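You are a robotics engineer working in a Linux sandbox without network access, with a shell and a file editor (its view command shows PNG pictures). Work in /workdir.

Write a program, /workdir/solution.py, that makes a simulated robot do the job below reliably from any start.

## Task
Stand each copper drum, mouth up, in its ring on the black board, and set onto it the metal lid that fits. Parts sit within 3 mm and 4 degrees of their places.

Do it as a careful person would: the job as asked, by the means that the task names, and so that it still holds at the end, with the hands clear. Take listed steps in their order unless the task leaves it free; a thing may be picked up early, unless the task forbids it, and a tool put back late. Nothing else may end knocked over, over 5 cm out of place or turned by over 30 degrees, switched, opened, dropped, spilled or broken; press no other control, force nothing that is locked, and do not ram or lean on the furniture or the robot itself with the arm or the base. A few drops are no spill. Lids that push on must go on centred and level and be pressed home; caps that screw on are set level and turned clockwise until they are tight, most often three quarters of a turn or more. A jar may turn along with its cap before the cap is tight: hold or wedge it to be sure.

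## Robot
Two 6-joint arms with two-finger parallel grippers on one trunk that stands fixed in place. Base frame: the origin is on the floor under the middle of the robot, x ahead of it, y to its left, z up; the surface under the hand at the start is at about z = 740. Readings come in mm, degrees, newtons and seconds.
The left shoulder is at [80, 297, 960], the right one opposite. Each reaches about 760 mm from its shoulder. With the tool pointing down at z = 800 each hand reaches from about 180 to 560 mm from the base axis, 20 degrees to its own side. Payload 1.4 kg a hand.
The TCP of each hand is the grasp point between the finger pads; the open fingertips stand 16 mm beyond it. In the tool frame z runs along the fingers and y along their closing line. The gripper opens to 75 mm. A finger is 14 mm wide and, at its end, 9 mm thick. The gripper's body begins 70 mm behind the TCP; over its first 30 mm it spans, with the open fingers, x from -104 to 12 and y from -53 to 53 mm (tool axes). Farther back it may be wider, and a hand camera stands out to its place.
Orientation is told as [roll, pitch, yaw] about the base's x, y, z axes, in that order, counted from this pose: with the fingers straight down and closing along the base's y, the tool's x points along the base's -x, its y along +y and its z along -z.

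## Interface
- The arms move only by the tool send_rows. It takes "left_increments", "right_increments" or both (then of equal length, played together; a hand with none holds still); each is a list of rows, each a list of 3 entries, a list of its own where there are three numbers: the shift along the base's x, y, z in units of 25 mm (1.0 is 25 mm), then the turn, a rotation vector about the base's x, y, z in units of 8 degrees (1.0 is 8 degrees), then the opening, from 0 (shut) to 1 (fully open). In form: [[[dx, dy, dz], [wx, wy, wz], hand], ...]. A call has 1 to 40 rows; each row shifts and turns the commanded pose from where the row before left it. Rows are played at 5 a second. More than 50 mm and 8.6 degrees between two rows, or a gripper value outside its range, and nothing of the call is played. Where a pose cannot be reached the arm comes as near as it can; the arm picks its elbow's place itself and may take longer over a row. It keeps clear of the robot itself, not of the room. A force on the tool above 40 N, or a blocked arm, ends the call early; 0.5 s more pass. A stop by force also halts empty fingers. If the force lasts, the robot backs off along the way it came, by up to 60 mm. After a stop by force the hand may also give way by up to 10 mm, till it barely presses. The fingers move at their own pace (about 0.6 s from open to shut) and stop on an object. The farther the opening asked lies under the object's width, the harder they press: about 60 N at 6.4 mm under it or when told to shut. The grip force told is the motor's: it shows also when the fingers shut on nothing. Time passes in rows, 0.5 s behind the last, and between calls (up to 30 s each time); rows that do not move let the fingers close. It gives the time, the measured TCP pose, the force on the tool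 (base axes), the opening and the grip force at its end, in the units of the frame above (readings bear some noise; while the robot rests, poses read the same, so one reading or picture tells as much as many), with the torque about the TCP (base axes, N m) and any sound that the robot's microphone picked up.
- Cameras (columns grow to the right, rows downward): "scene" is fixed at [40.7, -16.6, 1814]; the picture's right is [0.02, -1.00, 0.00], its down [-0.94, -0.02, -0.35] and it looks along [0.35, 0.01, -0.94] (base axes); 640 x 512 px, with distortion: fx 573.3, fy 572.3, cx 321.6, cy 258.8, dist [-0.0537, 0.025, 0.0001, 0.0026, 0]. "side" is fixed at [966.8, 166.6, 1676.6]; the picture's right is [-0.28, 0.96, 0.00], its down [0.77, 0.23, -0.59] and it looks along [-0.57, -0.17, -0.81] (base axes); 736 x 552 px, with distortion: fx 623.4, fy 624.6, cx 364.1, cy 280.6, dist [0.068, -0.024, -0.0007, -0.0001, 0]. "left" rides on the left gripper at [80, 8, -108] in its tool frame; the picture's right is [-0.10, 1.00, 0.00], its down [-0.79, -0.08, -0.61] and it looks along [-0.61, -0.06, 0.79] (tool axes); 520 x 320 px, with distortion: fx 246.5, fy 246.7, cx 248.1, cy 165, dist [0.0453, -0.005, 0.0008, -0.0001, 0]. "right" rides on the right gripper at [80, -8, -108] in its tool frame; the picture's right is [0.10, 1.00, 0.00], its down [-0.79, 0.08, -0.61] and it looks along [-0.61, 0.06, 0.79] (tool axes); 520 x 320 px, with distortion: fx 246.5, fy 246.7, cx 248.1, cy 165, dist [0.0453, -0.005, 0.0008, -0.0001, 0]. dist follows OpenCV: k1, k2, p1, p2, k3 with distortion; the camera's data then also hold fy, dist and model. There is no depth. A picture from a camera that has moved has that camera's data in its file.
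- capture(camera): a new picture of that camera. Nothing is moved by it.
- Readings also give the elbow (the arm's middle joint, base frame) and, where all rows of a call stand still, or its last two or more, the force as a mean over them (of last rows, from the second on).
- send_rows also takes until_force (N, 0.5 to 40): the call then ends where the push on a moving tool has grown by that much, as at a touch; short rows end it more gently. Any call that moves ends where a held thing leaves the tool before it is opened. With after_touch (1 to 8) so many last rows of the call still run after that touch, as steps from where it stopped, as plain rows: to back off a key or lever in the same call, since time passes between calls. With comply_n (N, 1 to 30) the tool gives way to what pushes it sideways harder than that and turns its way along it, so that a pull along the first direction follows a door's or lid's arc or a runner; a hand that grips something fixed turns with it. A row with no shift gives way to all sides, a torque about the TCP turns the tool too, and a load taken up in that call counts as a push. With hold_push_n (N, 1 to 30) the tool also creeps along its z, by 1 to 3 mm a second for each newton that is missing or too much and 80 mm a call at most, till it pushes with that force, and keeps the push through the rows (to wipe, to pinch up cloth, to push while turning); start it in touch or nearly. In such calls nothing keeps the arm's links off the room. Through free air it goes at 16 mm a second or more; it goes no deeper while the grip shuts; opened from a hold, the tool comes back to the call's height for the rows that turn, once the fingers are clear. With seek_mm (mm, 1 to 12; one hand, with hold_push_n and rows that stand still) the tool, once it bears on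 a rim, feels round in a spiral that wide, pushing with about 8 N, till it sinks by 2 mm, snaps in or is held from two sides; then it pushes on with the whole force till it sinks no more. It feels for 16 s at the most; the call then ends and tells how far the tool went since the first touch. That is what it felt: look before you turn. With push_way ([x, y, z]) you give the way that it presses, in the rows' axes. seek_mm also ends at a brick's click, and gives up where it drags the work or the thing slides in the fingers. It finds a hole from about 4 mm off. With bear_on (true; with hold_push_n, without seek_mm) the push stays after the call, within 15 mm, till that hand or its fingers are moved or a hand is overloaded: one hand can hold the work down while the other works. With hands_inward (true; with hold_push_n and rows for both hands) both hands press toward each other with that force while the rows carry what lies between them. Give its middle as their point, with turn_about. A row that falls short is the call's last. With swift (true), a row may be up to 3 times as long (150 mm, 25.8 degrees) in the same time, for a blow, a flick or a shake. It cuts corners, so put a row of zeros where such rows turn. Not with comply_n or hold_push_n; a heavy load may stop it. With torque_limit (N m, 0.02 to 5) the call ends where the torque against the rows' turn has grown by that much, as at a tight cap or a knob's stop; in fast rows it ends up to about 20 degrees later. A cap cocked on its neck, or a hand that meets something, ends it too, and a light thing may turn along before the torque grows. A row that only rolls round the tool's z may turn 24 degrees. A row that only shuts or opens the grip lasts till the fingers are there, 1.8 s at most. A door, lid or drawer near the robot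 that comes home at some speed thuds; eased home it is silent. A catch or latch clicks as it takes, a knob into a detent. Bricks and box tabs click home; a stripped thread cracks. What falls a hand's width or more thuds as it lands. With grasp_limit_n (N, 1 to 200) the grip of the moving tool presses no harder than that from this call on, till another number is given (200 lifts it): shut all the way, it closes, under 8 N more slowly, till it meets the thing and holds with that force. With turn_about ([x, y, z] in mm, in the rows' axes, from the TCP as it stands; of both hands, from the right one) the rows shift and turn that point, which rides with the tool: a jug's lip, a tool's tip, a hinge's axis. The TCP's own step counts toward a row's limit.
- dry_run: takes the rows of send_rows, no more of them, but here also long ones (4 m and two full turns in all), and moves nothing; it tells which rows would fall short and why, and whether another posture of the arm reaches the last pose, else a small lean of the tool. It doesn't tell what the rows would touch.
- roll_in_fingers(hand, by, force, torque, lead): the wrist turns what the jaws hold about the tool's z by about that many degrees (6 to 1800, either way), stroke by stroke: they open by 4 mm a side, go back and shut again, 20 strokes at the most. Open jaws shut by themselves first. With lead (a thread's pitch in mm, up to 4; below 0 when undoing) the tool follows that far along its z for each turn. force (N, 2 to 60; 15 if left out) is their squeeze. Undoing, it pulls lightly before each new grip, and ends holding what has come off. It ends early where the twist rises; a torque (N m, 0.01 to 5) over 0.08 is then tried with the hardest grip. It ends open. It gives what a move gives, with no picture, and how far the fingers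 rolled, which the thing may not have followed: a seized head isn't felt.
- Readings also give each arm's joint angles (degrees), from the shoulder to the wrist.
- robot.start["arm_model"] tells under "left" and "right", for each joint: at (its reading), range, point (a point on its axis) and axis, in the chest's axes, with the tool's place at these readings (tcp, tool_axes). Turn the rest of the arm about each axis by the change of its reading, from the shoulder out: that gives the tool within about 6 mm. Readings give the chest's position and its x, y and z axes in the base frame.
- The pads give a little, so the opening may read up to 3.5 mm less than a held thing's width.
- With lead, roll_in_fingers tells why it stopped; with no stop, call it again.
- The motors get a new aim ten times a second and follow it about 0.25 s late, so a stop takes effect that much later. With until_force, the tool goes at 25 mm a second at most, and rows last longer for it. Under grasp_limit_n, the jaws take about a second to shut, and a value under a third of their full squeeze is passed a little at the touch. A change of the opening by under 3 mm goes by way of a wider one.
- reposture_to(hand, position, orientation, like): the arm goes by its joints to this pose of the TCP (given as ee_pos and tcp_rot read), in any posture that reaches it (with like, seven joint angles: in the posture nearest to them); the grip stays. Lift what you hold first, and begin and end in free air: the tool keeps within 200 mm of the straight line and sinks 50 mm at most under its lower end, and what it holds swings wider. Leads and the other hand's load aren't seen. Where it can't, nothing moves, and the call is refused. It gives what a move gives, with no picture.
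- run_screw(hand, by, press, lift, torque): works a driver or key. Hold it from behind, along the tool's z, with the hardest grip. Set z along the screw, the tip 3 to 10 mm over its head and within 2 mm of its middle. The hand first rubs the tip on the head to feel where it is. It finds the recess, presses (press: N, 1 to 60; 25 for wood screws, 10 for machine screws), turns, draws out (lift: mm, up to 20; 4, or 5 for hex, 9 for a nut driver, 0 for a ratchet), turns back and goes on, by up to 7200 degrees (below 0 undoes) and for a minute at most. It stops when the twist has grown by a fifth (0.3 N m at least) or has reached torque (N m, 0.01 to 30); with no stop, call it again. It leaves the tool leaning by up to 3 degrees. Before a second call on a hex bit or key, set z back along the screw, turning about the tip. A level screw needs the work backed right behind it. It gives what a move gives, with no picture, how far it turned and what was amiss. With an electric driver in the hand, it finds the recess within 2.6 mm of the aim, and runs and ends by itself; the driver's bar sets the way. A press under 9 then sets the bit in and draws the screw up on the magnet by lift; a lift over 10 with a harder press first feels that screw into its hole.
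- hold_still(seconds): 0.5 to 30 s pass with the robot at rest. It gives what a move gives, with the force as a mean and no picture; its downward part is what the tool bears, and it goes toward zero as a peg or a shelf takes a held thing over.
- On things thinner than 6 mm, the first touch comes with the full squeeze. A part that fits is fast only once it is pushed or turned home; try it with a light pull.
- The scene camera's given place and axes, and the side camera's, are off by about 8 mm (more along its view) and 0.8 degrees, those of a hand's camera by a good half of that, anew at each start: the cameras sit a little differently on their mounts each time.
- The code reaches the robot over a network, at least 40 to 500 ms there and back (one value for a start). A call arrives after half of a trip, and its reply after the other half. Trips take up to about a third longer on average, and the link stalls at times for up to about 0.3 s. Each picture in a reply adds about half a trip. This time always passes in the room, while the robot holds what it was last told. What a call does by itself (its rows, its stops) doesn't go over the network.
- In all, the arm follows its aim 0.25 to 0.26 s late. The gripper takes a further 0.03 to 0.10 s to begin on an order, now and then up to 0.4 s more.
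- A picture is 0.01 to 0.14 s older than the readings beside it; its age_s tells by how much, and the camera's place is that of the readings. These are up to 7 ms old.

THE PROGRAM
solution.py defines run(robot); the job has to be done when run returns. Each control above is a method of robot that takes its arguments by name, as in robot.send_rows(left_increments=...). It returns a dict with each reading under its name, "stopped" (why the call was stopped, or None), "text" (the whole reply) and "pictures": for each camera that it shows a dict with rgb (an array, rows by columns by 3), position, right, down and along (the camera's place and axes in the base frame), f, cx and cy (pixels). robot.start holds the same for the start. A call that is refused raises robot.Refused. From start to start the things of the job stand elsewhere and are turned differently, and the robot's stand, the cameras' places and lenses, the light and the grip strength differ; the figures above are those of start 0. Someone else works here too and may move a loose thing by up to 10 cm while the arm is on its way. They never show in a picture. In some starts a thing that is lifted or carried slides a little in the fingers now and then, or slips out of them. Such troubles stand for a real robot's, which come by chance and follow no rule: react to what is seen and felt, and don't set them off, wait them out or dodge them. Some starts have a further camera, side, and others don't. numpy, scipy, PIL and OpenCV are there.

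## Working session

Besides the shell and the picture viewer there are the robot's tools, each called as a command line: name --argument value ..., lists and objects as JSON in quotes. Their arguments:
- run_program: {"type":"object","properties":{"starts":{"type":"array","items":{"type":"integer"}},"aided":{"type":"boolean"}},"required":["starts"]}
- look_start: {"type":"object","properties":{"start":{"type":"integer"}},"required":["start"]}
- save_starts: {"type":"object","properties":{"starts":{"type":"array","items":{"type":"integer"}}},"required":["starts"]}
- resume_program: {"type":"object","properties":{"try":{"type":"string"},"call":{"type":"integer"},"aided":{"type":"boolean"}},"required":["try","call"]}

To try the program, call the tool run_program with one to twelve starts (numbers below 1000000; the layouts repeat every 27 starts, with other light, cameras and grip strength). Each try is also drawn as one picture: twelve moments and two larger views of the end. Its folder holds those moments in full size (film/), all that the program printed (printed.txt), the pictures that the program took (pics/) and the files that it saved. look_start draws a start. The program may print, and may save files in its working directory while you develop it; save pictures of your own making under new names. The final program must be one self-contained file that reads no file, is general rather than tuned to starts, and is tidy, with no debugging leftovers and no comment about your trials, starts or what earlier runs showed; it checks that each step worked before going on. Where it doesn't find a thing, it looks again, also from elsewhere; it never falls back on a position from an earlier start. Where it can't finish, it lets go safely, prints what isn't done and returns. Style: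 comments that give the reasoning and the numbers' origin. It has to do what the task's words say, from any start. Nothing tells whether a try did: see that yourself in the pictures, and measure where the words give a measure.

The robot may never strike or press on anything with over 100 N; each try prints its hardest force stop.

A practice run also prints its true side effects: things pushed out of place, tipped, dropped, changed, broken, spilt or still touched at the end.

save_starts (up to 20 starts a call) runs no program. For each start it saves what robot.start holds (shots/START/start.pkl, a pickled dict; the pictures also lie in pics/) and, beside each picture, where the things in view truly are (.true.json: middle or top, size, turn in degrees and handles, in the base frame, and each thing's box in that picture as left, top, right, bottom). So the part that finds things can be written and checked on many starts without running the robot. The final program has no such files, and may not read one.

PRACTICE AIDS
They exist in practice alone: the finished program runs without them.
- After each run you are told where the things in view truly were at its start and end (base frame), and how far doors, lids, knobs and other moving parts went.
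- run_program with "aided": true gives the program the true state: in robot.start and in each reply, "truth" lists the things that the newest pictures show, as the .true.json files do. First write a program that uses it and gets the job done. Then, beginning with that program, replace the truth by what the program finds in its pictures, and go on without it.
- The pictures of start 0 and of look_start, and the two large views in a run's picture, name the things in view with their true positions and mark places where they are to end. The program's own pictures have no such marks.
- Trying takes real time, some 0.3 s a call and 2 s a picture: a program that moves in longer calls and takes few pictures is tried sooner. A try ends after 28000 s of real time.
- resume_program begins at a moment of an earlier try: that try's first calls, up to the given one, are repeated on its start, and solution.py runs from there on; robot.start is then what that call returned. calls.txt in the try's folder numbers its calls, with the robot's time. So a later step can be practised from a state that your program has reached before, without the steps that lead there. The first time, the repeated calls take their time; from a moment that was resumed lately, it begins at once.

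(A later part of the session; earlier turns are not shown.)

```bash
cd /workdir && cat src/a_geometry.py src/b_vision.py
```

```text
"""Stand three copper drums in their rings on the black board, then set a lid on each.

The readings of these soft arms are degrees off, so nothing is placed by the readings alone:
  1. The fixed cameras find the board and the parts roughly, by their round edges.
  2. Each hand looks at the board from a few sides. That tells its joints' zero errors, and the
     fingers in its picture tell where its camera really sits.
  3. A drum is wider than the jaws open and is taken by its wall; a lid is taken by its knob. The hand
     camera steers the grasp, then measures the held part and its seat in one picture until they agree.
  4. Each placed part is inspected. Whatever was moved, lost or badly seated is found and taken again.

Units: mm and degrees. A pose is a 4 x 4 matrix in the base frame; a part's origin is the middle of its
underside, with z along its axis.
"""
from dataclasses import dataclass, replace

import cv2
import numpy as np
from scipy.ndimage import gaussian_filter1d
from scipy.optimize import least_squares
from scipy.spatial.transform import Rotation

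TABLE_Z = 740.0                                  # from the robot's description
TOOL_DOWN = np.diag([-1.0, 1.0, -1.0])           # the tool's axes at roll = pitch = yaw = 0
UP = np.array([0.0, 0.0, 1.0])

# The parts' dimensions, measured in close pictures. Tuples run small, medium, large.
SIZES = ("small", "medium", "large")
DRUM_RADIUS = (46.5, 53.5, 61.5)                 # over the rolled rim
DRUM_HEIGHT = (52.0, 60.0, 68.0)
WALL_INSET = 2.0                                 # from that radius to the middle of the wall
LID_RADIUS = (48.5, 55.5, 63.5)
DOME_RADIUS = (37.7, 43.6, 50.3)
PLUG_HEIGHT = 7.0                                # the plug under a lid's flange, which enters the drum
KNOB_RADIUS, KNOB_MIDDLE, LID_HEIGHT = 16.0, 41.0, 49.0
DRUM_WEIGHT, LID_WEIGHT = (2.0, 2.6, 3.3), (1.0, 1.3, 1.6)      # N, from how far the arm sags
BOARD_HALF_WIDTH, BOARD_ENDS, BOARD_HEIGHT = 76.1, (-214.6, 185.7), 5.9
RING_Y = (124.6, 0.0, -138.6)                    # along the board, from its medium ring
RING_MARGIN = 9.1                                # a ring's outer radius beyond its drum's
RING_FLOOR, RING_TOP = 8.0, 23.0                 # over the table


# ---------------------------------------------------------------- poses

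def turn(vector):
    """Rotation matrices for rotation vectors in degrees."""
    vector = np.asarray(vector, float)
    matrix = Rotation.from_rotvec(vector.reshape(-1, 3), degrees=True).as_matrix()
    return matrix.reshape(vector.shape[:-1] + (3, 3))


def pose(position=(0, 0, 0), axes=np.eye(3)):
    position, axes = np.asarray(position, float), np.asarray(axes, float)
    out = np.zeros(np.broadcast_shapes(position.shape[:-1], axes.shape[:-2]) + (4, 4))
    out[..., :3, :3], out[..., :3, 3], out[..., 3, 3] = axes, position, 1.0
    return out


def inverse(frame):
    return np.linalg.inv(frame)


def carry_points(frame, points):
    return points @ np.swapaxes(frame[..., :3, :3], -1, -2) + frame[..., None, :3, 3]


def shifted(frame, by):
    return pose(frame[..., :3, 3] + by, frame[..., :3, :3])


def nudged(frame, step):
    """The pose shifted by step[:3] and turned about its own origin by step[3:], in base axes."""
    return pose(frame[..., :3, 3] + step[..., :3], turn(step[..., 3:]) @ frame[..., :3, :3])


def difference(to, origin):
    """The step for which nudged(origin, step) is `to`."""
    rotation = to[..., :3, :3] @ np.swapaxes(origin[..., :3, :3], -1, -2)
    vector = Rotation.from_matrix(rotation.reshape(-1, 3, 3)).as_rotvec(degrees=True)
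    return np.concatenate([to[..., :3, 3] - origin[..., :3, 3], vector.reshape(rotation.shape[:-1])], -1)


def angle_between(a, b):
    return np.degrees(np.arctan2(np.linalg.norm(np.cross(a, b)), a @ b))


def swing(a, b):
    """The least rotation that takes direction a to direction b."""
    axis = np.cross(a, b)
    return turn(axis / (np.linalg.norm(axis) + 1e-12) * angle_between(a, b))


def apart(a, b):
    """The distance between two poses as seen from above."""
    return np.linalg.norm(a[..., :2, 3] - b[..., :2, 3], axis=-1)


def grid(*ranges):
    return np.stack(np.meshgrid(*ranges, indexing="ij"), -1).reshape(-1, len(ranges)).astype(float)


def span(reach, step):
    return np.arange(-(reach // step), reach // step + 1) * step


# ---------------------------------------------------------------- what the things look like

BRIGHT, STEEL, COPPER = range(3)                 # colour channels, see View
CONTRAST = np.array([30.0, 12.0, 20.0])          # grey levels across a clear edge in each of them
RIDGE = 0                                        # in place of an edge's sign: a thin bright line


@dataclass
class Edges:
    """Sample points on the edges of a thing, in its own frame.

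    An edge shows when the line of sight, `rise` above it, has moved outward by `least` to `most`
    from the circle of `radius` that it lies on. That covers the ways a round thing hides itself.
    """
    point: np.ndarray
    outward: np.ndarray
    along: np.ndarray
    channel: np.ndarray
    sign: np.ndarray                             # +1: the channel is higher inside; -1: outside
    radius: np.ndarray
    rise: np.ndarray
    least: np.ndarray
    most: np.ndarray
    slant: np.ndarray                            # degrees from above, beyond which it looks different
    girth: np.ndarray                            # the radius to which the edge is rounded

    def __getitem__(self, chosen):
        return Edges(*(field[chosen] for field in vars(self).values()))

    def __add__(self, other):
        return Edges(*map(np.concatenate, zip(vars(self).values(), vars(other).values())))

    def placed(self, frame):
        axes = frame[:3, :3].T
        return Edges(carry_points(frame, self.point), self.outward @ axes, self.along @ axes,
                     *list(vars(self).values())[3:])

    def facing(self, eye):
        sight = eye[..., None, :] - self.point
        steep = np.degrees(np.arctan2(np.hypot(sight[..., 0], sight[..., 1]), sight[..., 2])) < self.slant
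        sight = sight * (self.rise / sight[..., 2])[..., None]
        reached = self.radius[:, None] * self.outward + sight
        moved = np.hypot(reached[..., 0], reached[..., 1]) - self.radius
        # The line of sight may also get outside by going in at one side and out at the other.
        through = (sight * self.outward).sum(-1) < np.minimum(self.least, 0)
        return steep & (moved > self.least) & (moved < self.most) & ~through

    def outline(self, eye):
        """The points moved round the rounded edges to where the line of sight grazes them."""
        grazed = np.cross(self.along, eye - self.point)
        grazed /= np.linalg.norm(grazed, axis=1, keepdims=True)
        return replace(self, point=self.point + self.girth[:, None] * (grazed - self.outward))


def edges_at(point, outward, along, channel, sign, radius=1e4, rise=10.0, least=-np.inf, most=np.inf,
             slant=np.inf, girth=0.0):
    rest = (np.full(len(point), value) for value in (channel, sign, radius, rise, least, most, slant, girth))
    return Edges(point, np.broadcast_to(outward, point.shape), np.broadcast_to(along, point.shape), *rest)


def circle(radius, z, channel, sign, y=0.0, count=72, **gate):
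    angle = np.arange(count) * 2 * np.pi / count
    outward = np.stack([np.cos(angle), np.sin(angle), 0 * angle], 1)
    return edges_at(radius * outward + [0, y, z], outward, np.cross(UP, outward), channel, sign, radius, **gate)


def line(start, end, outward, pitch, **gate):
    """A straight edge that is dark on its inner side."""
    start, end = np.array(start, float), np.array(end, float)
    length = np.linalg.norm(end - start)
    count = max(1, round(length / pitch))
    point = start + np.outer((np.arange(count) + 0.5) / count, end - start)
    return edges_at(point, np.array(outward, float), (end - start) / length, BRIGHT, -1, **gate)


def drum_edges(size):
    """Copper outside, steel inside, with a rolled rim. Here and below, the offsets are measured in close pictures."""
    radius, height = DRUM_RADIUS[size], DRUM_HEIGHT[size]
    rim = circle(radius - 2.05, height - 1.6, BRIGHT, RIDGE, slant=60.0)        # from the side, it is a broad band
    near_lip = circle(radius - 0.1, height - 2.4, COPPER, -1, rise=-8.0, most=-5.0, girth=1.3)
    far_lip = circle(radius - 0.9, height - 1.55, STEEL, 1, most=0.0, girth=1.0)
    foot = circle(radius - 2.85, 11.7, COPPER, 1, rise=height - 11.7, least=12.0, girth=9.0)
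    floor = circle(radius - 5.75, 6.5, BRIGHT, 1, rise=height - 6.5, most=-1.5)
    return rim + near_lip + far_lip + foot + floor


def lid_edges(size):
    """The flange shows as steel against anything else, but where the knob hides it."""
    radius = LID_RADIUS[size]
    flange = circle(radius - 0.3, 8.8, STEEL, 1, count=108, rise=KNOB_MIDDLE - 8.8,
                    least=KNOB_RADIUS + 6.0 - radius)
    dome = circle(DOME_RADIUS[size], 10.0, BRIGHT, -1, least=-1.0, slant=50.0)      # a dark groove only from above
    return flange + dome


def board_edges():
    """The pale rings on the black board, and the board's outline on the bench."""
    rings = [circle(radius + RING_MARGIN, RING_TOP, BRIGHT, 1, y) for radius, y in zip(DRUM_RADIUS, RING_Y)]
    half, (low, high) = BOARD_HALF_WIDTH, BOARD_ENDS
    corners = [(half, low), (half, high), (-half, high), (-half, low)]
    out = rings[0] + rings[1] + rings[2]
    for index, outward in enumerate([(1, 0, 0), (0, 1, 0), (-1, 0, 0), (0, -1, 0)]):
        a, b = corners[index], corners[(index + 1) % 4]
        # The board's flank is as dark as its top: the outline is its foot on the near side, its top on the far.
        out += line((*a, 0.4), (*b, 0.4), outward, 6.0, least=0.0)
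        out += line((*a, BOARD_HEIGHT), (*b, BOARD_HEIGHT), outward, 6.0, most=0.0)
    return out


def ring_mouths():
    """The rings' inner edges, which only a close picture tells from their outer ones."""
    mouths = [circle(radius + 2.7, RING_TOP + 0.3, BRIGHT, -1, y) for radius, y in zip(DRUM_RADIUS, RING_Y)]
    return sum(mouths[1:], mouths[0])


def finger_edges(opening):
    """The fingers' outline as a hand camera sees it, in the tool's frame."""
    out = []
    for side in (-1, 1):
        def at(x, thickness, z):
            return x, side * (opening / 2 + thickness), z
        out += [line(at(7.2, 0.6, 13.8), at(7.2, 1.6, 13.8), (0, 0, 1), 0.25),
                line(at(7.2, 3.1, 7), at(7.2, 6.3, -11), (0, side, 0), 1.8),
                line(at(7.2, 9.7, -20), at(7.2, 20.1, -45), (0, side, 0), 2.0),
                line(at(-16.2, 0, 4), at(-31.6, 0, -20), (0, -side, 0), 2.5)]
    return sum(out[1:], out[0])


def finger_corners(opening, side):
    """Corners of a finger, a wedge that grows from its tip to the gripper's body, in the tool's frame."""
    corners = [(7, 0, 15), (7, 4, 15), (-6, 0, 14), (-6, 4, 14), (-16, 0, 4), (7, 0, -70), (7, 23, -50), (7, 25, -72),
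               (-60, 0, -66), (-60, 20, -66)]
    return (np.array(corners) + [0, opening / 2, 0]) * [1, side, 1]


@dataclass
class Tube:
    """An upright hollow cylinder in `frame`: what hides things from a camera or stands in a hand's way."""
    frame: np.ndarray
    inner: float
    outer: float
    foot: float
    top: float

    def hides(self, points, eye, margin=2.5):
        back = inverse(self.frame)
        start, sight = carry_points(back, points), carry_points(back, eye[None])[0]
        sight = sight - start
        enter, leave = (np.clip((z - start[..., 2]) / sight[..., 2], 0, 1) for z in (self.foot, self.top))
        start, sight = start[..., :2], sight[..., :2]
        nearest = np.clip(-(start * sight).sum(-1) / ((sight ** 2).sum(-1) + 1e-9), enter, leave)
        distance = [np.linalg.norm(start + t[..., None] * sight, axis=-1) for t in (nearest, enter, leave)]
        return ((leave - enter > 1e-3) & (distance[0] < self.outer + margin)
                & (np.maximum(distance[1], distance[2]) > self.inner - margin))

    def clearance(self, points):
        local = carry_points(inverse(self.frame), points)
        radius = np.hypot(local[..., 0], local[..., 1])
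        beside = np.maximum(np.maximum(radius - self.outer, self.inner - radius), 0)
        return np.hypot(beside, np.maximum(local[..., 2] - self.top, 0))


class Part:
    """A drum or a lid, with the pose at which it was last seen (None while it is not found)."""

    def __init__(self, kind, size):
        self.kind, self.size, self.name = kind, size, f"{SIZES[size]} {kind}"
        self.is_drum = kind == "drum"
        self.edges = drum_edges(size) if self.is_drum else lid_edges(size)
        self.radius = (DRUM_RADIUS if self.is_drum else LID_RADIUS)[size]
        self.height = DRUM_HEIGHT[size] if self.is_drum else LID_HEIGHT
        self.weight = (DRUM_WEIGHT if self.is_drum else LID_WEIGHT)[size]
        self.pose = None
        self.seated = False
        self.tried = []                          # (arm, tool pose) of the grasps that were tried on it
        self.mirages = []                        # poses at which a close look did not find it
        self.missed = 0                          # searches in a row that did not find it

    def doubts(self, frame):
        """How often a close look did not find the part at about this place."""
        return sum(apart(frame, mirage) < 15.0 for mirage in self.mirages)

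    def tubes(self, frame=None):
        frame = self.pose if frame is None else frame
        if frame is None:
            return []
        if self.is_drum:
            return [Tube(frame, self.radius - 3.5, self.radius, 5.0, self.height),
                    Tube(frame, 0, self.radius - 4.0, 0, 5.0)]
        return [Tube(frame, 0, self.radius, PLUG_HEIGHT - 1.0, 8.0), Tube(frame, 0, DOME_RADIUS[self.size], 0, 18.0),
                Tube(frame, 0, KNOB_RADIUS, 18.0, LID_HEIGHT)]


def ring_tubes(board):
    return [Tube(board @ pose((0, y, 0)), radius + 2.0, radius + RING_MARGIN, 0, RING_TOP - 1.0)
            for radius, y in zip(DRUM_RADIUS, RING_Y)]


# ---------------------------------------------------------------- finding things in a picture

def stated_placement(picture):
    u, _, v = np.linalg.svd(np.array([picture["right"], picture["down"], picture["along"]]).T)
    return pose(picture["position"], u @ v)


@dataclass
class Match:
    pose: np.ndarray
    share: float                                 # of the edge samples that should show, those that do
    weakest: float                               # that share for the sort of edge that shows least
    count: int                                   # how many should show

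    @property
    def score(self):
        """Near 1 for the thing itself. Another round thing matches one sort of edge, but not all."""
        return (0.65 * self.share + 0.35 * self.weakest) * self.count / (self.count + 10.0)


def best_of(matches):
    return max(matches, key=lambda match: match.score)


class View:
    """A picture, the pose of its camera, and the search for known edges in it."""

    def __init__(self, picture, placement, tint=None):
        self.placement, self.eye = placement, placement[:3, 3]
        self.focal = np.array([picture["f"], picture.get("fy", picture["f"])])
        self.centre = np.array([picture["cx"], picture["cy"]])
        self.lens = np.array(picture.get("dist", np.zeros(5)), float)
        self.rgb = np.asarray(picture["rgb"], np.float32)
        self.free = np.zeros(self.rgb.shape[:2], np.uint8)      # where no border or finger is in the way
        self.free[4:-4, 4:-4] = 1
        self.tint = self.table_tint() if tint is None else tint
        # With the table's colour divided out, it is zero in both colour channels, in light and in shade.
        red, green, blue = np.moveaxis(self.rgb / self.tint, 2, 0)
        self.channels = np.stack([self.rgb.mean(2), blue - green, 1.5 * (red - green)]).astype(np.float32)
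        self.smooth = np.stack([cv2.GaussianBlur(channel, (0, 0), 1.0) for channel in self.channels])

    def table_tint(self):
        """The commonest colour on the bench in front of the robot, with green as 1."""
        spots = grid(np.arange(300, 680, 6), np.arange(-600, 400, 6), [TABLE_Z])
        column, row, inside = self.pixels(spots)
        colour = cv2.blur(self.rgb, (3, 3))[row[inside], column[inside]]
        colour = colour[(colour[:, 1] > 70) & (colour.max(1) < 245)]
        if len(colour) < 50:
            return np.array([1.1, 1.0, 0.8])                    # the bench's tan under white light
        ratio = colour / colour[:, 1:2]
        tint = np.median(ratio, 0)
        for width in (0.08, 0.05, 0.03, 0.03):
            tint = np.average(ratio, 0, np.exp(-0.5 * (((ratio - tint) / width) ** 2).sum(1)) + 1e-9)
        return tint

    def blank(self, outline):
        """Leave out the convex patch round these points, with 4 pixels to spare."""
        hull = cv2.convexHull(np.rint(self.project(outline)).astype(np.int32))
        cv2.fillConvexPoly(self.free, hull, 0)
        cv2.polylines(self.free, [hull], True, 0, 8)

    def project(self, points):
        local = (points - self.eye) @ self.placement[:3, :3]
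        depth = np.maximum(local[..., 2], 1.0)
        x, y = np.clip(local[..., 0] / depth, -2, 2), np.clip(local[..., 1] / depth, -2, 2)
        k1, k2, p1, p2, k3 = self.lens
        r2 = x * x + y * y
        near = np.minimum(r2, 2.0)                              # the lens formula holds inside the picture only
        gain = 1 + near * (k1 + near * (k2 + near * k3))
        bent = [x * gain + 2 * p1 * x * y + p2 * (r2 + 2 * x * x), y * gain + p1 * (r2 + 2 * y * y) + 2 * p2 * x * y]
        return np.stack(bent, -1) * self.focal + self.centre

    def pixels(self, points):
        spot = np.rint(self.project(points)).astype(int)
        height, width = self.free.shape
        column, row = np.clip(spot[..., 0], 0, width - 1), np.clip(spot[..., 1], 0, height - 1)
        return column, row, self.free[row, column] > 0

    def before(self, points, tubes):
        """Whether the line of sight through each point meets one of the tubes on its way to the table."""
        sight = points - self.eye
        ends = self.eye + sight * (TABLE_Z - self.eye[2]) / sight[:, 2:]
        return np.any([np.zeros(len(points), bool)] + [tube.hides(ends, self.eye) for tube in tubes], 0)

    def showing(self, edges, frame, tubes):
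        points = carry_points(frame, edges.point)
        eye = carry_points(inverse(frame), self.eye[None])[..., 0, :]
        shown = edges.facing(eye) & self.pixels(points)[2]
        for tube in tubes:
            shown &= ~tube.hides(points, self.eye)
        return shown

    def contrast(self, edges, frames, width):
        """For many poses at once: how clearly the colours differ `width` to either side of the edges."""
        inner, outer = (self.pixels(carry_points(frames, edges.point + side * width * edges.outward))
                        for side in (-1, 1))
        step = self.smooth[edges.channel, inner[1], inner[0]] - self.smooth[edges.channel, outer[1], outer[0]]
        return np.clip(edges.sign * step / CONTRAST[edges.channel], -0.5, 1.0) * inner[2]

    def candidates(self, edges, frames, width, tubes, keep, spacing):
        """The most promising of these poses, some way apart. Sparse first passes save time."""
        edges = edges[edges.sign != RIDGE]
        always = edges[edges.facing(carry_points(inverse(frames[len(frames) // 2]), self.eye[None])[0])]
        for samples, survivors in ((12, 2500), (40, 250)):
            if len(frames) > survivors:
                sparse = always[np.linspace(0, len(always.point) - 1, samples).astype(int)]
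                frames = frames[np.argsort(-self.contrast(sparse, frames, width).sum(-1))[:survivors]]
        shown = self.showing(edges, frames, tubes)
        merit = (self.contrast(edges, frames, width) * shown).sum(-1) / (shown.sum(-1) + 0.15 * len(edges.point))
        chosen = []
        for frame in frames[np.argsort(-merit)]:
            if all(np.linalg.norm(frame[:3, 3] - other[:3, 3]) > spacing for other in chosen):
                chosen.append(frame)
                if len(chosen) == keep:
                    break
        return chosen

    def trace(self, edges, frame, reach):
        """Search up to `reach` pixels across each edge: the place found, the way searched, and whether it is clear."""
        spot, ahead, out = (self.project(carry_points(frame, edges.point + 0.5 * way))
                            for way in (0, edges.along, edges.outward))
        normal = (ahead - spot)[:, ::-1] * [1, -1]
        normal *= (np.sign((normal * (out - spot)).sum(1)) / (np.linalg.norm(normal, axis=1) + 1e-9))[:, None]
        pitch, pad = 0.25, 12                                   # pixels a sample; samples for the filter's ends
        offsets = span(reach + pad * pitch, pitch)
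        path = (spot[:, None] + offsets[:, None] * normal[:, None]).astype(np.float32)
        profiles = np.stack([cv2.remap(channel, path[..., 0], path[..., 1], cv2.INTER_CUBIC,
                                       borderMode=cv2.BORDER_REPLICATE) for channel in self.channels])
        rows = np.arange(len(spot))
        profile = profiles[edges.channel, rows]
        slope = -edges.sign[:, None] * gaussian_filter1d(profile, 0.8 / pitch, order=1) / pitch
        crest = -gaussian_filter1d(profile, 1.0 / pitch, order=2) / pitch ** 2
        response = np.where(edges.sign[:, None] == RIDGE, crest, slope)[:, pad - 1:1 - pad]
        offsets = offsets[pad:-pad]
        before, here, after = response[:, :-2], response[:, 1:-1], response[:, 2:]
        peaks = np.where((here > before) & (here >= after), here, 0)
        best = (peaks * np.exp(-0.5 * (offsets / reach) ** 2)).argmax(1)
        a, b, c = before[rows, best], here[rows, best], after[rows, best]
        offset = offsets[best] + pitch * np.clip(0.5 * (a - c) / (a - 2 * b + c - 1e-9), -1, 1)
        # A clear edge blurred over a few pixels has a slope of at least a sixth of its contrast a pixel.
        return spot + offset[:, None] * normal, normal, peaks[rows, best] > CONTRAST[edges.channel] / 6.0

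    def fit(self, edges, start, expected, slack, tubes=(), reaches=(6, 4, 3, 2, 2)):
        """Move the edges from `start` onto those in the picture. `slack` is how far (mm along x, y, z; degrees
        about them) the thing is likely to be from `expected`; it decides what the picture leaves open."""
        frame = start
        for reach in reaches:
            shown = edges.outline(carry_points(inverse(frame), self.eye[None])[0])
            shown = shown[self.showing(shown, frame, tubes)]
            if len(shown.point) < 10:
                return Match(frame, 0.0, 0.0, 0)
            found, normal, clear = self.trace(shown, frame, reach)
            for _ in range(3):
                trials = nudged(frame, np.vstack([np.zeros(6), 0.01 * np.eye(6)]))
                miss = ((self.project(carry_points(trials, shown.point)) - found) * normal).sum(-1)
                slope = (miss[1:] - miss[0]) / 0.01
                # Cauchy weights drop false edges. Neighbouring samples err alike, so each counts as 1.4 pixels.
                weight = clear / (1 + (miss[0] / (0.25 * reach)) ** 2) / 1.4 ** 2
                pull = 1 / np.square(slack)
                step = np.linalg.solve((slope * weight) @ slope.T + np.diag(pull),
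                                       (slope * weight) @ miss[0] + pull * difference(frame, expected))
                frame = nudged(frame, -step)
        # Near the camera, the 0.8 mm by which rounded edges shift with the view are more than a pixel.
        distance = np.linalg.norm(carry_points(frame, shown.point) - self.eye, axis=1)
        tolerance = np.maximum(0.9, 0.8 * self.focal[0] / distance)
        hit, sort = clear & (np.abs(miss[0]) < tolerance), 3 * shown.channel + shown.sign
        shares = [hit[sort == one].mean() for one in np.unique(sort) if (sort == one).sum() >= 10]
        return Match(frame, hit.mean(), min(shares, default=0.0), len(hit))

    def find(self, edges, frames, slack, tubes=(), width=3.0, keep=3, spacing=10.0):
        """Fits from the most promising of these poses, the best first."""
        starts = self.candidates(edges, frames, width, tubes, keep, spacing)
        return sorted((self.fit(edges, start, start, slack, tubes) for start in starts), key=lambda m: -m.score)
```

```bash
cd /workdir && cat src/c_arm.py; cat dev/drop.py dev/short.py dev/hook.py dev/upto.py
```

```text
# ---------------------------------------------------------------- the arms

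FIXED_CAMERAS = ("scene", "side")                # the second is not always there
FULL_OPENING = 75.0
ARM_RADIUS = 70.0                                # covers the links and the gripper, which is 106 mm wide
CLEAR_HEIGHT = TABLE_Z + 165.0                   # a TCP here has its fingertips 30 mm over the tallest lidded drum
SHOULDER, ELBOW, WRIST_PITCH, WRIST_ROLL = 0, 2, 3, 5           # of the six joints, counted from the trunk
LEAST_ELBOW = 36.0                               # the arm is straight at 14, and follows its rows badly under 32
FRICTION_LAG = np.array([0.2, 0.8, 0.55, 0.4, 0.38, 0.3])       # how far each joint trails a slow move, measured
COMPLIANCE = np.array([0.7, 0.7, 0.7, 1.9, 1.9, 1.9])           # degrees that each joint gives for 1 N m, measured
ZERO_ERROR = np.array([1.5, 1.5, 1.5, 3.0, 3.0, 4.0])           # likely size of each joint's zero error


class Trouble(Exception):
    """A step did not work; the job takes stock and tries again."""


class Chain:
    """An arm's six joints, from the robot's own description of it."""

    def __init__(self, start, side):
        model = start["arm_model"][side]
        self.used = [index for index, axis in enumerate(model["axis"]) if np.any(axis)]
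        chest = pose(start["chest position"], np.array(start["chest axes"]).T)
        self.rest = np.array(model["at"])[self.used]
        self.low, self.high = np.array(model["range"])[self.used].T
        self.low[ELBOW] = LEAST_ELBOW
        self.points = carry_points(chest, np.array(model["point"])[self.used])
        axes = np.array(model["axis"])[self.used] @ chest[:3, :3].T
        self.axes = axes / np.linalg.norm(axes, axis=1, keepdims=True)
        self.tool = chest @ pose(model["tcp"], Rotation.from_matrix(np.array(model["tool_axes"]).T).as_matrix())
        self.foot = self.points[SHOULDER, :2]

    def links(self, joints):
        frames = [np.eye(4)]
        for index, (axis, point) in enumerate(zip(self.axes, self.points)):
            rotation = turn((joints[..., index] - self.rest[index])[..., None] * axis)
            frames.append(frames[-1] @ pose(point - rotation @ point, rotation))
        return frames[1:]

    def forward(self, joints):
        return self.links(joints)[-1] @ self.tool

    def spine(self, joints):
        """Points along the middle of the arm, from its foot to its TCP."""
        knots = [carry_points(link, point[None])[0] for link, point in zip(self.links(joints), self.points)]
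        knots = np.array(knots + [self.forward(joints)[:3, 3]])
        return np.linspace(knots[:-1], knots[1:], 6).reshape(-1, 3)

    def slopes(self, links, position):
        """For each joint, how a point on the hand moves (mm) and turns (degrees) for a degree of it."""
        columns = []
        for link, axis, point in zip(links, self.axes, self.points):
            axis, point = link[..., :3, :3] @ axis, link[..., :3, :3] @ point + link[..., :3, 3]
            columns.append(np.concatenate([np.radians(np.cross(axis, position - point)), axis], -1))
        return np.stack(columns, -2)

    def bearing(self, position):
        offset = position[..., :2] - self.foot
        return np.degrees(np.arctan2(offset[..., 1], offset[..., 0]))

    def step(self, joints, goal, damping):
        """One damped Newton step of the joints toward tool poses, and how far (mm) they now fall short."""
        scale = np.array([1, 1, 1, 4.0, 4.0, 4.0])              # a degree counts as 4 mm, the wrist's length
        links = self.links(joints)
        tool = links[-1] @ self.tool
        miss, slope = difference(goal, tool) * scale, self.slopes(links, tool[..., :3, 3]) * scale
        step = np.linalg.solve(slope @ np.swapaxes(slope, -1, -2) + damping * np.eye(6), slope @ miss[..., None])
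        return step[..., 0], np.linalg.norm(miss, axis=-1)

    def refine(self, joints, tool):
        """The joint angles that best agree with both a reading of them and one of the tool's pose."""
        return joints + self.step(joints, tool, 6.0)[0]         # (0.15 mm / 0.06 degrees) squared, their noise

    def solve(self, goal, seed=None):
        """Joint angles for tool poses, and how far (mm) they fall short."""
        if seed is None:
            seed = np.broadcast_to([0.0, 35.0, 80.0, 55.0, 90.0, 0.0], goal.shape[:-2] + (6,)).copy()
            away = self.bearing(goal[..., :3, 3]) - self.bearing(self.points[WRIST_PITCH])
            seed[..., SHOULDER] = self.rest[SHOULDER] + away * self.axes[SHOULDER, 2]
        joints = np.broadcast_to(seed, goal.shape[:-2] + (6,)).copy()
        for _ in range(16):
            step, short = self.step(joints, goal, 0.01)
            if short.max() < 0.01:
                break
            joints += step / np.maximum(1, np.abs(step).max(-1, keepdims=True) / 35.0)
            joints[..., ELBOW] = np.maximum(joints[..., ELBOW], 17.0)    # never fold the elbow downward
        joints[..., WRIST_ROLL] = (joints[..., WRIST_ROLL] + 180) % 360 - 180
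        return joints, short


class Arm:
    """One arm with its hand and camera. Poses are true ones, as far as the calibration knows them."""

    def __init__(self, robot, side):
        self.robot, self.side = robot, side
        self.chain = Chain(robot.start, side)
        self.zero = np.zeros(6)                  # true joint angles less the read ones
        self.tint = None
        self.read(robot.hold_still(seconds=0.5))
        picture = robot.capture(camera=side)["pictures"][side]
        self.mount = self.stated_mount = inverse(self.chain.forward(self.joints)) @ stated_placement(picture)
        self.aim = self.joints                   # the joint angles of the commanded pose
        self.leads = np.array([-FRICTION_LAG, FRICTION_LAG])    # of the aim, to move each joint back or forth
        self.load = None                         # the weight in the hand (N), and where it acts in the tool's frame
        self.opening = self.width
        self.berth = self.choose_berth()

    @property
    def tool(self):
        return self.chain.forward(self.joints + self.zero)

    def read(self, reply):
        axes = Rotation.from_euler("xyz", reply[f"{self.side}_tcp_rot"], degrees=True).as_matrix() @ TOOL_DOWN
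        joints = np.array(reply[f"{self.side}_joint angles"])[self.chain.used]
        self.joints = self.chain.refine(joints, pose(reply[f"{self.side}_ee_pos"], axes))
        self.width = reply[f"{self.side}_gripper_width"]

    def anchor(self):
        """Rows count from the commanded pose, which no reading tells; a move to an absolute pose makes it known."""
        aim = self.chain.forward(self.aim)
        angles = Rotation.from_matrix(aim[:3, :3] @ TOOL_DOWN).as_euler("xyz", degrees=True)
        self.read(self.robot.reposture_to(hand=self.side, position=list(aim[:3, 3]), orientation=list(angles),
                                          like=list(np.insert(self.aim, 2, 0.0))))

    def snap(self):
        """A picture, and the joint angles at its moment: the arm still creeps a little after a move."""
        picture = self.robot.capture(camera=self.side)["pictures"][self.side]
        self.joints = self.chain.refine(self.joints, stated_placement(picture) @ inverse(self.stated_mount))
        return picture, self.joints

    def look(self):
        return self.view_of(*self.snap())

    def view_of(self, picture, joints):
        tool = self.chain.forward(joints + self.zero)
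        view = View(picture, tool @ self.mount, self.tint)
        for side in (-1, 1):
            view.blank(carry_points(tool, finger_corners(self.width, side)))
        view.blank(carry_points(tool, grid([-40, 10], [-60, 60], [-64, -80])))      # the gripper's body
        return view

    def find_mount(self, pictures):
        """Shift the camera on its mount until the fingers lie where its pictures show them."""
        # The fingers are dark in every picture, and what lies behind them is bright in some.
        brightest = np.max([picture["rgb"] for picture in pictures], 0)
        view = View({**pictures[0], "rgb": brightest}, self.stated_mount, np.ones(3))
        shifts = pose(grid(*[span(15, 1.5)] * 3))               # three times the mounts' stated error
        slack = [8, 8, 8, 0.01, 0.01, 0.01]                     # a turn on the mount is taken up by the wrist's zeros
        match = view.find(finger_edges(self.width), shifts, slack, width=1.5, keep=8, spacing=3.0)[0]
        note(self.side, "mount", match.pose[:3, 3], match.share)
        if match.share > 0.6:
            self.mount = inverse(match.pose) @ self.stated_mount

    def strain(self, goal, spare=3.0):
        """How awkward tool poses are for the arm: 0 is easy, infinite is out of reach."""
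        joints, short = self.chain.solve(goal)
        read = joints - self.zero
        room = np.minimum(read - self.chain.low, self.chain.high - read)
        # With 8 degrees to spare in each joint, the arm can still follow a thing that is 10 mm off.
        cost = (np.maximum(0, 15.0 - room) ** 2 / 20.0 + 3.0 * np.maximum(0, 8.0 - room)).sum(-1)
        return np.where((short < 0.5) & (room.min(-1) > spare), cost, np.inf)

    def within_reach(self, goal):
        """The pose, or else the nearest one with the fingers pointing farther out or the hand drawn in."""
        if np.isfinite(self.strain(goal)):
            return goal
        outward = turn(self.chain.bearing(goal[:3, 3]) * UP)[:, 0]
        pull, lean = grid(np.arange(0, 160, 15), np.arange(0, 46, 3)).T
        options = nudged(goal, np.hstack([np.outer(pull, -outward), np.outer(lean, np.cross(outward, UP))]))
        cost = self.strain(options) + pull + 2 * lean
        if not np.isfinite(cost.min()):
            raise Trouble(f"the {self.side} arm cannot reach {goal[:3, 3].round()}")
        return options[cost.argmin()]

    def route(self, goal, straight):
        """Joint readings along the way: a straight line, or a sweep of the joints that keeps its height."""
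        start = self.joints + self.zero
        end, short = self.chain.solve(goal, start if straight else None)
        if short > 3.0 or np.any(end - self.zero < self.chain.low) or np.any(end - self.zero > self.chain.high):
            raise Trouble(f"the {self.side} arm cannot reach {goal[:3, 3].round()}")
        share = np.linspace(0, 1, 25)[:, None]
        joints = start + share * (end - start)
        frames = self.chain.forward(joints)
        chord = frames[0, :3, 3] + share * (frames[-1, :3, 3] - frames[0, :3, 3])
        held = slice(0, 3) if straight else slice(2, 3)
        frames[:, held, 3] = chord[:, held]
        return np.clip(self.chain.solve(frames, joints)[0] - self.zero, self.chain.low, self.chain.high)

    def sag(self, joints):
        """How far the load in the hand pulls each joint down from its aim."""
        weight, centre = self.load or (0.0, np.zeros(3))
        links = self.chain.links(joints)
        position = carry_points(links[-1] @ self.chain.tool, centre[None])[..., 0, :]
        return -COMPLIANCE * weight * np.degrees(self.chain.slopes(links, position)[..., 2]) / 1000.0

    def move(self, goal, stride=30.0, straight=True, free=True):
        """Go to a tool pose at up to `stride` mm a row. Each joint's aim leads by its friction and its load;
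        a straight move that is `free`, touching nothing, also shows how great those leads must be."""
        way = self.route(goal, straight)
        frames = self.chain.forward(way)
        steps = difference(frames[1:], frames[:-1])
        effort = np.maximum(np.linalg.norm(steps[:, :3], axis=1) / stride, np.linalg.norm(steps[:, 3:], axis=1) / 6.0)
        done = np.concatenate([[0], np.cumsum(effort + 1e-6)])
        count = max(3, int(np.ceil(1.4 * done[-1])))
        share = np.arange(1, count + 1) / count
        share = 0.3 * share + 0.35 * (1 - np.cos(np.pi * share))            # ease in and out
        way = np.stack([np.interp(share * done[-1], done, joint) for joint in way.T], 1)
        aims, aim, rest, heading = [], self.aim, self.joints, np.zeros(6)
        for joints, sag in zip(way, self.sag(way)):
            moving = np.abs(joints - rest) > 0.06               # less than that is the readings' noise
            heading = np.where(moving, np.sign(joints - rest), heading)
            rest = np.where(moving, joints, rest)
            low, high = rest - sag + self.leads
            aim = np.where(heading > 0, high, np.where(heading < 0, low, np.clip(aim, low, high)))
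            aims.append(aim)
        self.play(np.array(aims + [aim]))
        if free and straight:
            lead = self.aim - self.joints + sag
            self.leads += 0.6 * (heading == [[-1], [1]]) * np.clip(lead - self.leads, -0.6, 0.6)
            self.leads = np.clip(self.leads, [[-2.5], [-0.5]] * FRICTION_LAG, [[0.5], [2.5]] * FRICTION_LAG)
            self.leads[1] = np.maximum(self.leads[1], self.leads[0] + 0.5 * FRICTION_LAG)

    def relax(self):
        """Aim at where the arm is, so that it neither carries nor pushes anything."""
        self.load = None
        self.play(np.linspace(self.aim, self.joints + self.leads.mean(0), 3)[1:])

    def play(self, aims):
        frames = self.chain.forward(np.vstack([self.aim, aims]))
        rows = []
        for step in difference(frames[1:], frames[:-1]):
            parts = int(max(np.linalg.norm(step[:3]) / 49.0, np.linalg.norm(step[3:]) / 8.4)) + 1   # a row's limits
            rows += [[list(step[:3] / parts / 25.0), list(step[3:] / parts / 8.0),
                      min(1.0, self.opening / FULL_OPENING)]] * parts
        for first in range(0, len(rows), 40):
            reply = self.robot.send_rows(**{f"{self.side}_increments": rows[first:first + 40]})
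            self.read(reply)
            if reply["stopped"]:
                self.aim = self.joints           # a stop makes the measured pose the commanded one
                if "left the tool" in reply["stopped"]:
                    if self.load is None:
                        return self.play(aims)   # late word of a loss that is already known
                    self.load = None
                raise Trouble(f"the {self.side} arm {reply['stopped']}")
        self.aim = aims[-1]

    def settle(self, goal, stride=10.0, within=1.5, free=True):
        """Move, then make up for what friction and load left over."""
        for _ in range(4 if free else 2):
            self.move(goal, stride, free=free)
            if np.linalg.norm(self.tool[:3, 3] - goal[:3, 3]) < within:
                break

    def grip(self, opening):
        self.opening = opening
        self.play(np.array([self.aim] * 2))

    def rise_to(self, height, stride=20.0):
        tool = self.tool
        if tool[2, 3] < height - 5.0:
            self.move(self.within_reach(shifted(tool, (height - tool[2, 3]) * UP)), stride)

    def travel(self, goal, height, stride=42.0):
        """Go up to the height, across at no less, and down to the goal."""
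        self.rise_to(height)
        above = self.within_reach(shifted(goal, max(0.0, height - goal[2, 3]) * UP))
        self.move(above, stride, straight=False)
        if not np.allclose(above, goal):
            self.move(self.within_reach(goal), 20.0)

    def looking_from(self, bearing, distance, height, yaw=None, lean=0.0):
        """The tool pose at this bearing and distance from the shoulder; with no yaw, turned along the arm."""
        position = np.append(self.chain.foot, height) + distance * turn(bearing * UP)[:, 0]
        axes = turn((bearing if yaw is None else yaw) * UP) @ turn([0, -lean, 0]) @ TOOL_DOWN
        return self.within_reach(pose(position, axes))

    def choose_berth(self):
        """The pose on its own side in which the arm hides least of the bench from the fixed cameras."""
        pictures = self.robot.start["pictures"]
        spots = grid(np.arange(240, 620, 20), np.arange(-640, 641, 20), [TABLE_Z])      # where the arms reach

        def hidden(berth):
            spine, share = self.chain.spine(self.chain.solve(berth)[0]), 0.0
            for eye in (np.array(pictures[name]["position"]) for name in FIXED_CAMERAS if name in pictures):
                sights = (spots - eye) / np.linalg.norm(spots - eye, axis=1, keepdims=True)
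                passing = np.linalg.norm(np.cross(spine[:, None] - eye, sights), axis=-1).min(0)
                share += (passing < ARM_RADIUS).mean()
            return round(share, 2)

        return min((self.looking_from(bearing * np.sign(self.chain.foot[1]), 250.0, 1000.0)
                    for bearing in (72.0, 90.0, 108.0, 126.0)), key=hidden)

    def park(self):
        """Draw the arm back, out of the other arm's and the fixed cameras' way."""
        if np.linalg.norm(self.berth[:3, 3] - self.tool[:3, 3]) > 40.0:
            self.rise_to(CLEAR_HEIGHT)
            self.opening = FULL_OPENING
            self.move(self.berth, 42.0, straight=False)
            self.anchor()

# ======== practice test of the recovery: let parts fall on their way
_rng = None; _DROP = [None]; _DONE = set(); _CHANCE = 0.45
_carry = Job.carry
def _cy(self, end, hover):
    global _rng
    _rng = _rng or np.random.default_rng(int(abs(self.scene.board[0, 3] * 1000)))
    part = self.held[1]
    if part.name not in _DONE and hover > 30:
        _DONE.add(part.name)
        if _rng.random() < _CHANCE: _DROP[0] = _rng.uniform(0.35, 0.85); note('FORCED DROP', part.name, _DROP[0])
    try: _carry(self, end, hover)
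    finally: _DROP[0] = None
Job.carry = _cy
def _TAMPER(k, kw):
    if k == 'send_rows' and _DROP[0]:
        (key, rows), = kw.items()
        if np.linalg.norm(np.sum([r[0] for r in rows], 0)[:2]) * 25 > 80:
            i = int(_DROP[0] * len(rows)) - 2; _DROP[0] = None
            return {key: [[r[0], r[1], 0.65 if n >= i else r[2]] for n, r in enumerate(rows)]}
    return kw
_survey = Scene.survey
def _sv(self):
    _survey(self); t = _REC.log[-1][2].get('truth') or next((o.get('truth') for _, _, o in _REC.log[::-1] if o.get('truth')), None)
    note('TRUTH', t and [(x['name'][:1] + x['name'].split()[-1][:1], x.get('centre'), x.get('tilt')) for x in t])
Scene.survey = _sv


# ======== development only: stop after a few troubles
_att = Job.attempt
_BAD = [0]
class _Enough(BaseException): pass
def _at(self, step, *a):
    ok = _att(self, step, *a)
    _BAD[0] += not ok
    if _BAD[0] >= 5: raise _Enough()
    return ok
Job.attempt = _at
_run2 = run
def run(robot):
    try: _run2(robot)
    except _Enough: _print('ENOUGH')


# ======== development only
import pickle, time as _t
np.set_printoptions(suppress=True, linewidth=200, precision=1)
_REC = None
_TAMPER = lambda k, kw: kw
_NOTES = []
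_print = print
def print(*a):
    _NOTES.append(' '.join(map(str, a)))
    if _REC is None or type(_REC.r).__name__ == 'Replay' or not str(a[0]).startswith('['): _print(*a)
def note(*a):
    print(f"[{_REC.n:3d} p{_REC.pic:3d}]" if _REC else "", *[round(float(x), 2) if isinstance(x, (float, np.floating)) else x for x in a])
class _Rec:
    def __init__(s, r): s.r, s.start, s.Refused, s.log, s.n, s.pic = r, r.start, r.Refused, [], 0, 0; s.keep('start', {}, r.start)
    def keep(s, k, kw, out):
        o = dict(out); o['pictures'] = {c: {a: b for a, b in p.items() if a != 'rgb'} for c, p in out['pictures'].items()}; s.log.append((k, kw, o))
    def __getattr__(s, k):
        def f(**kw):
            kw = _TAMPER(k, kw); out = getattr(s.r, k)(**kw); s.n += 1; s.pic += k == 'capture'; s.keep(k, kw, out)
            if out.get('stopped'): note('STOPPED', out['stopped'])
            extra = [x for x in out if 'sound' in x or 'heard' in x or 'short' in x]
            if extra: note('EXTRA', {x: out[x] for x in extra})
            return out
        return f
_move = Arm.move
def _mv(self, goal, *a, **k):
    t0 = self.tool; _move(self, goal, *a, **k)
    note('      mv', self.side[0], goal[:3, 3], 'len', np.linalg.norm(goal[:3, 3] - t0[:3, 3]), 'err', difference(self.tool, goal), 'F', _REC.log[-1][2].get(self.side + '_wrist_force'))
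Arm.move = _mv
_PLAYS = []
_play = Arm.play
def _pl(self, aims, *a, **k):
    j0, a0 = self.joints.copy(), self.aim.copy()
    try: return _play(self, aims, *a, **k)
    finally: _PLAYS.append((self.side, _REC.n, j0, a0, np.array(aims), self.joints.copy(), self.width, self.load, self.sag(self.joints), self.leads.copy()))
Arm.play = _pl
_run = run
def run(robot):
    global _REC
    _REC = _Rec(robot); t = _t.process_time()
    try: _run(_REC)
    finally:
        print('cpu', _t.process_time() - t)
        if type(robot).__name__ != 'Replay': open('notes.txt', 'w').write('\n'.join(_NOTES) + '\n'); pickle.dump(_REC.log, open('log.pkl', 'wb')); pickle.dump(_PLAYS, open('plays.pkl', 'wb'))
"""upto(run, n): replay a dev run with dev/sol.py until just before the n-th survey (0-based); returns job, replay"""
import sys; sys.path.insert(0, '/workdir/dev')
import sol; from sol import *
from replay import Replay, Done
class Stop(BaseException): pass
Arm.move, Arm.play = sol._move, sol._play
def upto(run, n, quiet=True):
    R = Replay(run); job = Job(R); k = [0]; sv = Scene.survey
    if quiet: sol.note = lambda *a: None
    def s(self):
        if k[0] == n: raise Stop()
        k[0] += 1; sv(self)
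    Scene.survey = s
    try: job.work()
    except Stop: pass
    finally: Scene.survey = sv
    return job, R
def overlay(v, part, frame, tubes, S=6, pad=25, label=''):
    e = part.edges; e = e.outline(carry_points(inverse(frame), v.eye[None])[0]); e = e[v.showing(e, frame, tubes)]
    img = cv2.resize(np.ascontiguousarray(v.rgb[..., ::-1]).astype(np.uint8), None, fx=S, fy=S, interpolation=cv2.INTER_CUBIC)
    P = v.project(carry_points(frame, e.point)); found, n, clear = v.trace(e, frame, 2); ok = clear & (np.abs(((P - found) * n).sum(1)) < .9)
    for p, o, c in zip(P, ok, clear): cv2.circle(img, tuple(np.rint((p + .5) * S * 4 - 2).astype(int)), 6, (0, 255, 0) if o else (0, 255, 255) if c else (0, 0, 255), -1, cv2.LINE_AA, 2)
    lo = np.maximum((P.min(0) - pad) * S, 0).astype(int); hi = ((P.max(0) + pad) * S).astype(int)
    img = img[lo[1]:hi[1], lo[0]:hi[0]].copy(); cv2.putText(img, label, (3, 14), 0, .5, (255, 255, 0), 1); return img
```

```bash
cd /workdir && ls runs/030_start4102 runs/030_start4102/film; grep -n -E "PLAN|found|step did|DROP|drop|afloat|No hand|TRUTH" runs/030_start4102/notes.txt | cut -c1-220 | tail -50
```

```text
runs/030_start4102:
calls.txt
film
film.png
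log.pkl
notes.txt
pics
plays.pkl
printed.txt
solution.py

runs/030_start4102/film:
00_0s.png
01_29s.png
02_78s.png
03_116s.png
04_153s.png
05_208s.png
06_279s.png
07_380s.png
08_549s.png
09_621s.png
10_728s.png
11_804s.png
144:A step did not work: the small drum is not where it was seen.
152:[102 p 38]   found small drum 0.87 [418.9 317.9 740. ] 0.0
153:[102 p 38] TRUTH [('sd', [407.0, 322.0, 766.0], 0), ('sl', [494.0, -176.0, 764.0], 0), ('md', [338.0, -91.0, 778.0], 0), ('ml', [323.0, -489.0, 764.0], 0), ('ld', [337.0, -229.0, 782.0], 0), ('ll', [502.0, -348.0, 76
154:[102 p 38] PLAN small drum left [418.9 317.9 740. ] [-8.5 44.5 48. ] lean 0 0.0 -10.0 0.2 [345.5  31.1 748. ] True
157:[105 p 39]   afloat -2.44
162:[108 p 40]   afloat -1.93
169:[113 p 41]   afloat -0.97
203:[134 p 47] TRUTH [('sd', [338.0, 34.0, 774.0], 0), ('sl', [494.0, -176.0, 764.0], 0), ('md', [338.0, -91.0, 778.0], 0), ('ml', [323.0, -489.0, 764.0], 0), ('ld', [337.0, -229.0, 782.0], 0), ('ll', [502.0, -348.0, 764
204:[134 p 47] PLAN large lid right [ 506.1 -353.8  740. ] [ 0.  0. 41.] lean 0 -10.0 10.0 0.0 [ 342.4 -232.4  809. ] True
207:[137 p 48]   afloat -0.88
212:[140 p 49]   afloat -2.76
216:[142 p 50]   afloat -2.65
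222:[145 p 51] FORCED DROP large lid 0.84
227:A step did not work: the large lid is not to be seen in the hand.
232:A step did not work: the large lid is not to be seen in the hand.
249:[175 p 61]   found large lid 0.63 [ 327.5 -225.3  816.1] 19.11
250:[175 p 61] TRUTH [('sd', [338.0, 34.0, 774.0], 0), ('sl', [504.0, -169.0, 764.0], 0), ('md', [338.0, -91.0, 778.0], 0), ('ml', [323.0, -489.0, 764.0], 0), ('ld', [336.0, -229.0, 782.0], 0), ('ll', [438.0, -251.0, 799
251:[175 p 61] PLAN large lid right [ 327.5 -225.3  816.1] [ 0.  0. 41.] lean 8 20.0 10.0 1.6 [ 342.4 -232.4  809. ] True
253:[177 p 62]   afloat -31.15
255:A step did not work: the large lid is not where it was seen.
268:[193 p 69]   found large lid 0.67 [ 796.3 -157.6  740. ] 0.0
270:[195 p 69] TRUTH [('sd', [338.0, 34.0, 774.0], 0), ('sl', [504.0, -169.0, 764.0], 0), ('md', [338.0, -91.0, 778.0], 0), ('ml', [323.0, -489.0, 764.0], 0), ('ld', [336.0, -229.0, 782.0], 0), ('ll', [438.0, -251.0, 799
271:No hand can take the large lid from where it is.
272:[195 p 69] PLAN medium lid right [ 325.4 -492.5  740. ] [ 0.  0. 41.] lean 0 -40.0 10.0 0.1 [344.7 -94.3 801. ] True
275:[198 p 70]   afloat -1.97
280:[201 p 71]   afloat -1.92
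284:[203 p 72]   afloat -1.86
290:[206 p 73] FORCED DROP medium lid 0.36
297:A step did not work: the medium lid is not to be seen in the hand.
305:[216 p 75]   found medium lid 0.94 [ 360.9 -435.9  740. ] 0.0
319:[231 p 81] TRUTH [('sd', [338.0, 34.0, 774.0], 0), ('sl', [504.0, -169.0, 764.0], 0), ('md', [338.0, -91.0, 778.0], 0), ('ml', [358.0, -432.0, 764.0], 0), ('ld', [336.0, -229.0, 782.0], 0), ('ll', [438.0, -251.0, 799
320:No hand can take the large lid from where it is.
321:[231 p 81] PLAN medium lid right [ 360.9 -435.9  740. ] [ 0.  0. 41.] lean 0 -20.0 10.0 0.1 [344.7 -94.3 801. ] True
324:[234 p 82]   afloat -2.98
328:[236 p 83]   afloat -3.03
332:[238 p 84]   afloat -2.63
380:[274 p 97]   found large lid 0.62 [ 427.6 -257.2  789.9] 46.72
381:[274 p 97] TRUTH [('sd', [338.0, 34.0, 774.0], 0), ('sl', [504.0, -169.0, 764.0], 0), ('md', [338.0, -91.0, 778.0], 0), ('ml', [338.0, -91.0, 825.0], 0), ('ld', [336.0, -229.0, 782.0], 0), ('ll', [438.0, -251.0, 799.
382:[274 p 97] PLAN large lid right [ 427.6 -257.2  789.9] [ 0.  0. 41.] lean 40 0.0 10.0 40.3 [ 500. -320.  740.] False
385:[277 p 98]   afloat -16.14
387:A step did not work: the large lid is not where it was seen.
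400:[294 p105]   found large lid 0.69 [ 797.2 -158.7  740. ] 0.0
402:[296 p105] TRUTH [('sd', [338.0, 34.0, 774.0], 0), ('sl', [504.0, -169.0, 764.0], 0), ('md', [338.0, -91.0, 778.0], 0), ('ml', [338.0, -91.0, 825.0], 0), ('ld', [336.0, -229.0, 782.0], 0), ('ll', [438.0, -251.0, 799.
403:No hand can take the large lid from where it is.
404:[296 p105] PLAN small lid right [ 499.7 -181.8  740. ] [ 0.  0. 41.] lean 0 -10.0 10.0 0.8 [346.   30.8 793. ] True
407:[299 p106]   afloat -0.85
411:[301 p107]   afloat -0.64
416:[304 p108]   afloat -0.38
462:[341 p120] TRUTH [('sd', [338.0, 34.0, 774.0], 0), ('sl', [337.0, 34.0, 817.0], 0), ('md', [338.0, -91.0, 778.0], 0), ('ml', [338.0, -91.0, 825.0], 0), ('ld', [336.0, -229.0, 782.0], 0), ('ll', [438.0, -251.0, 799.0]
463:No hand can take the large lid from where it is.
```

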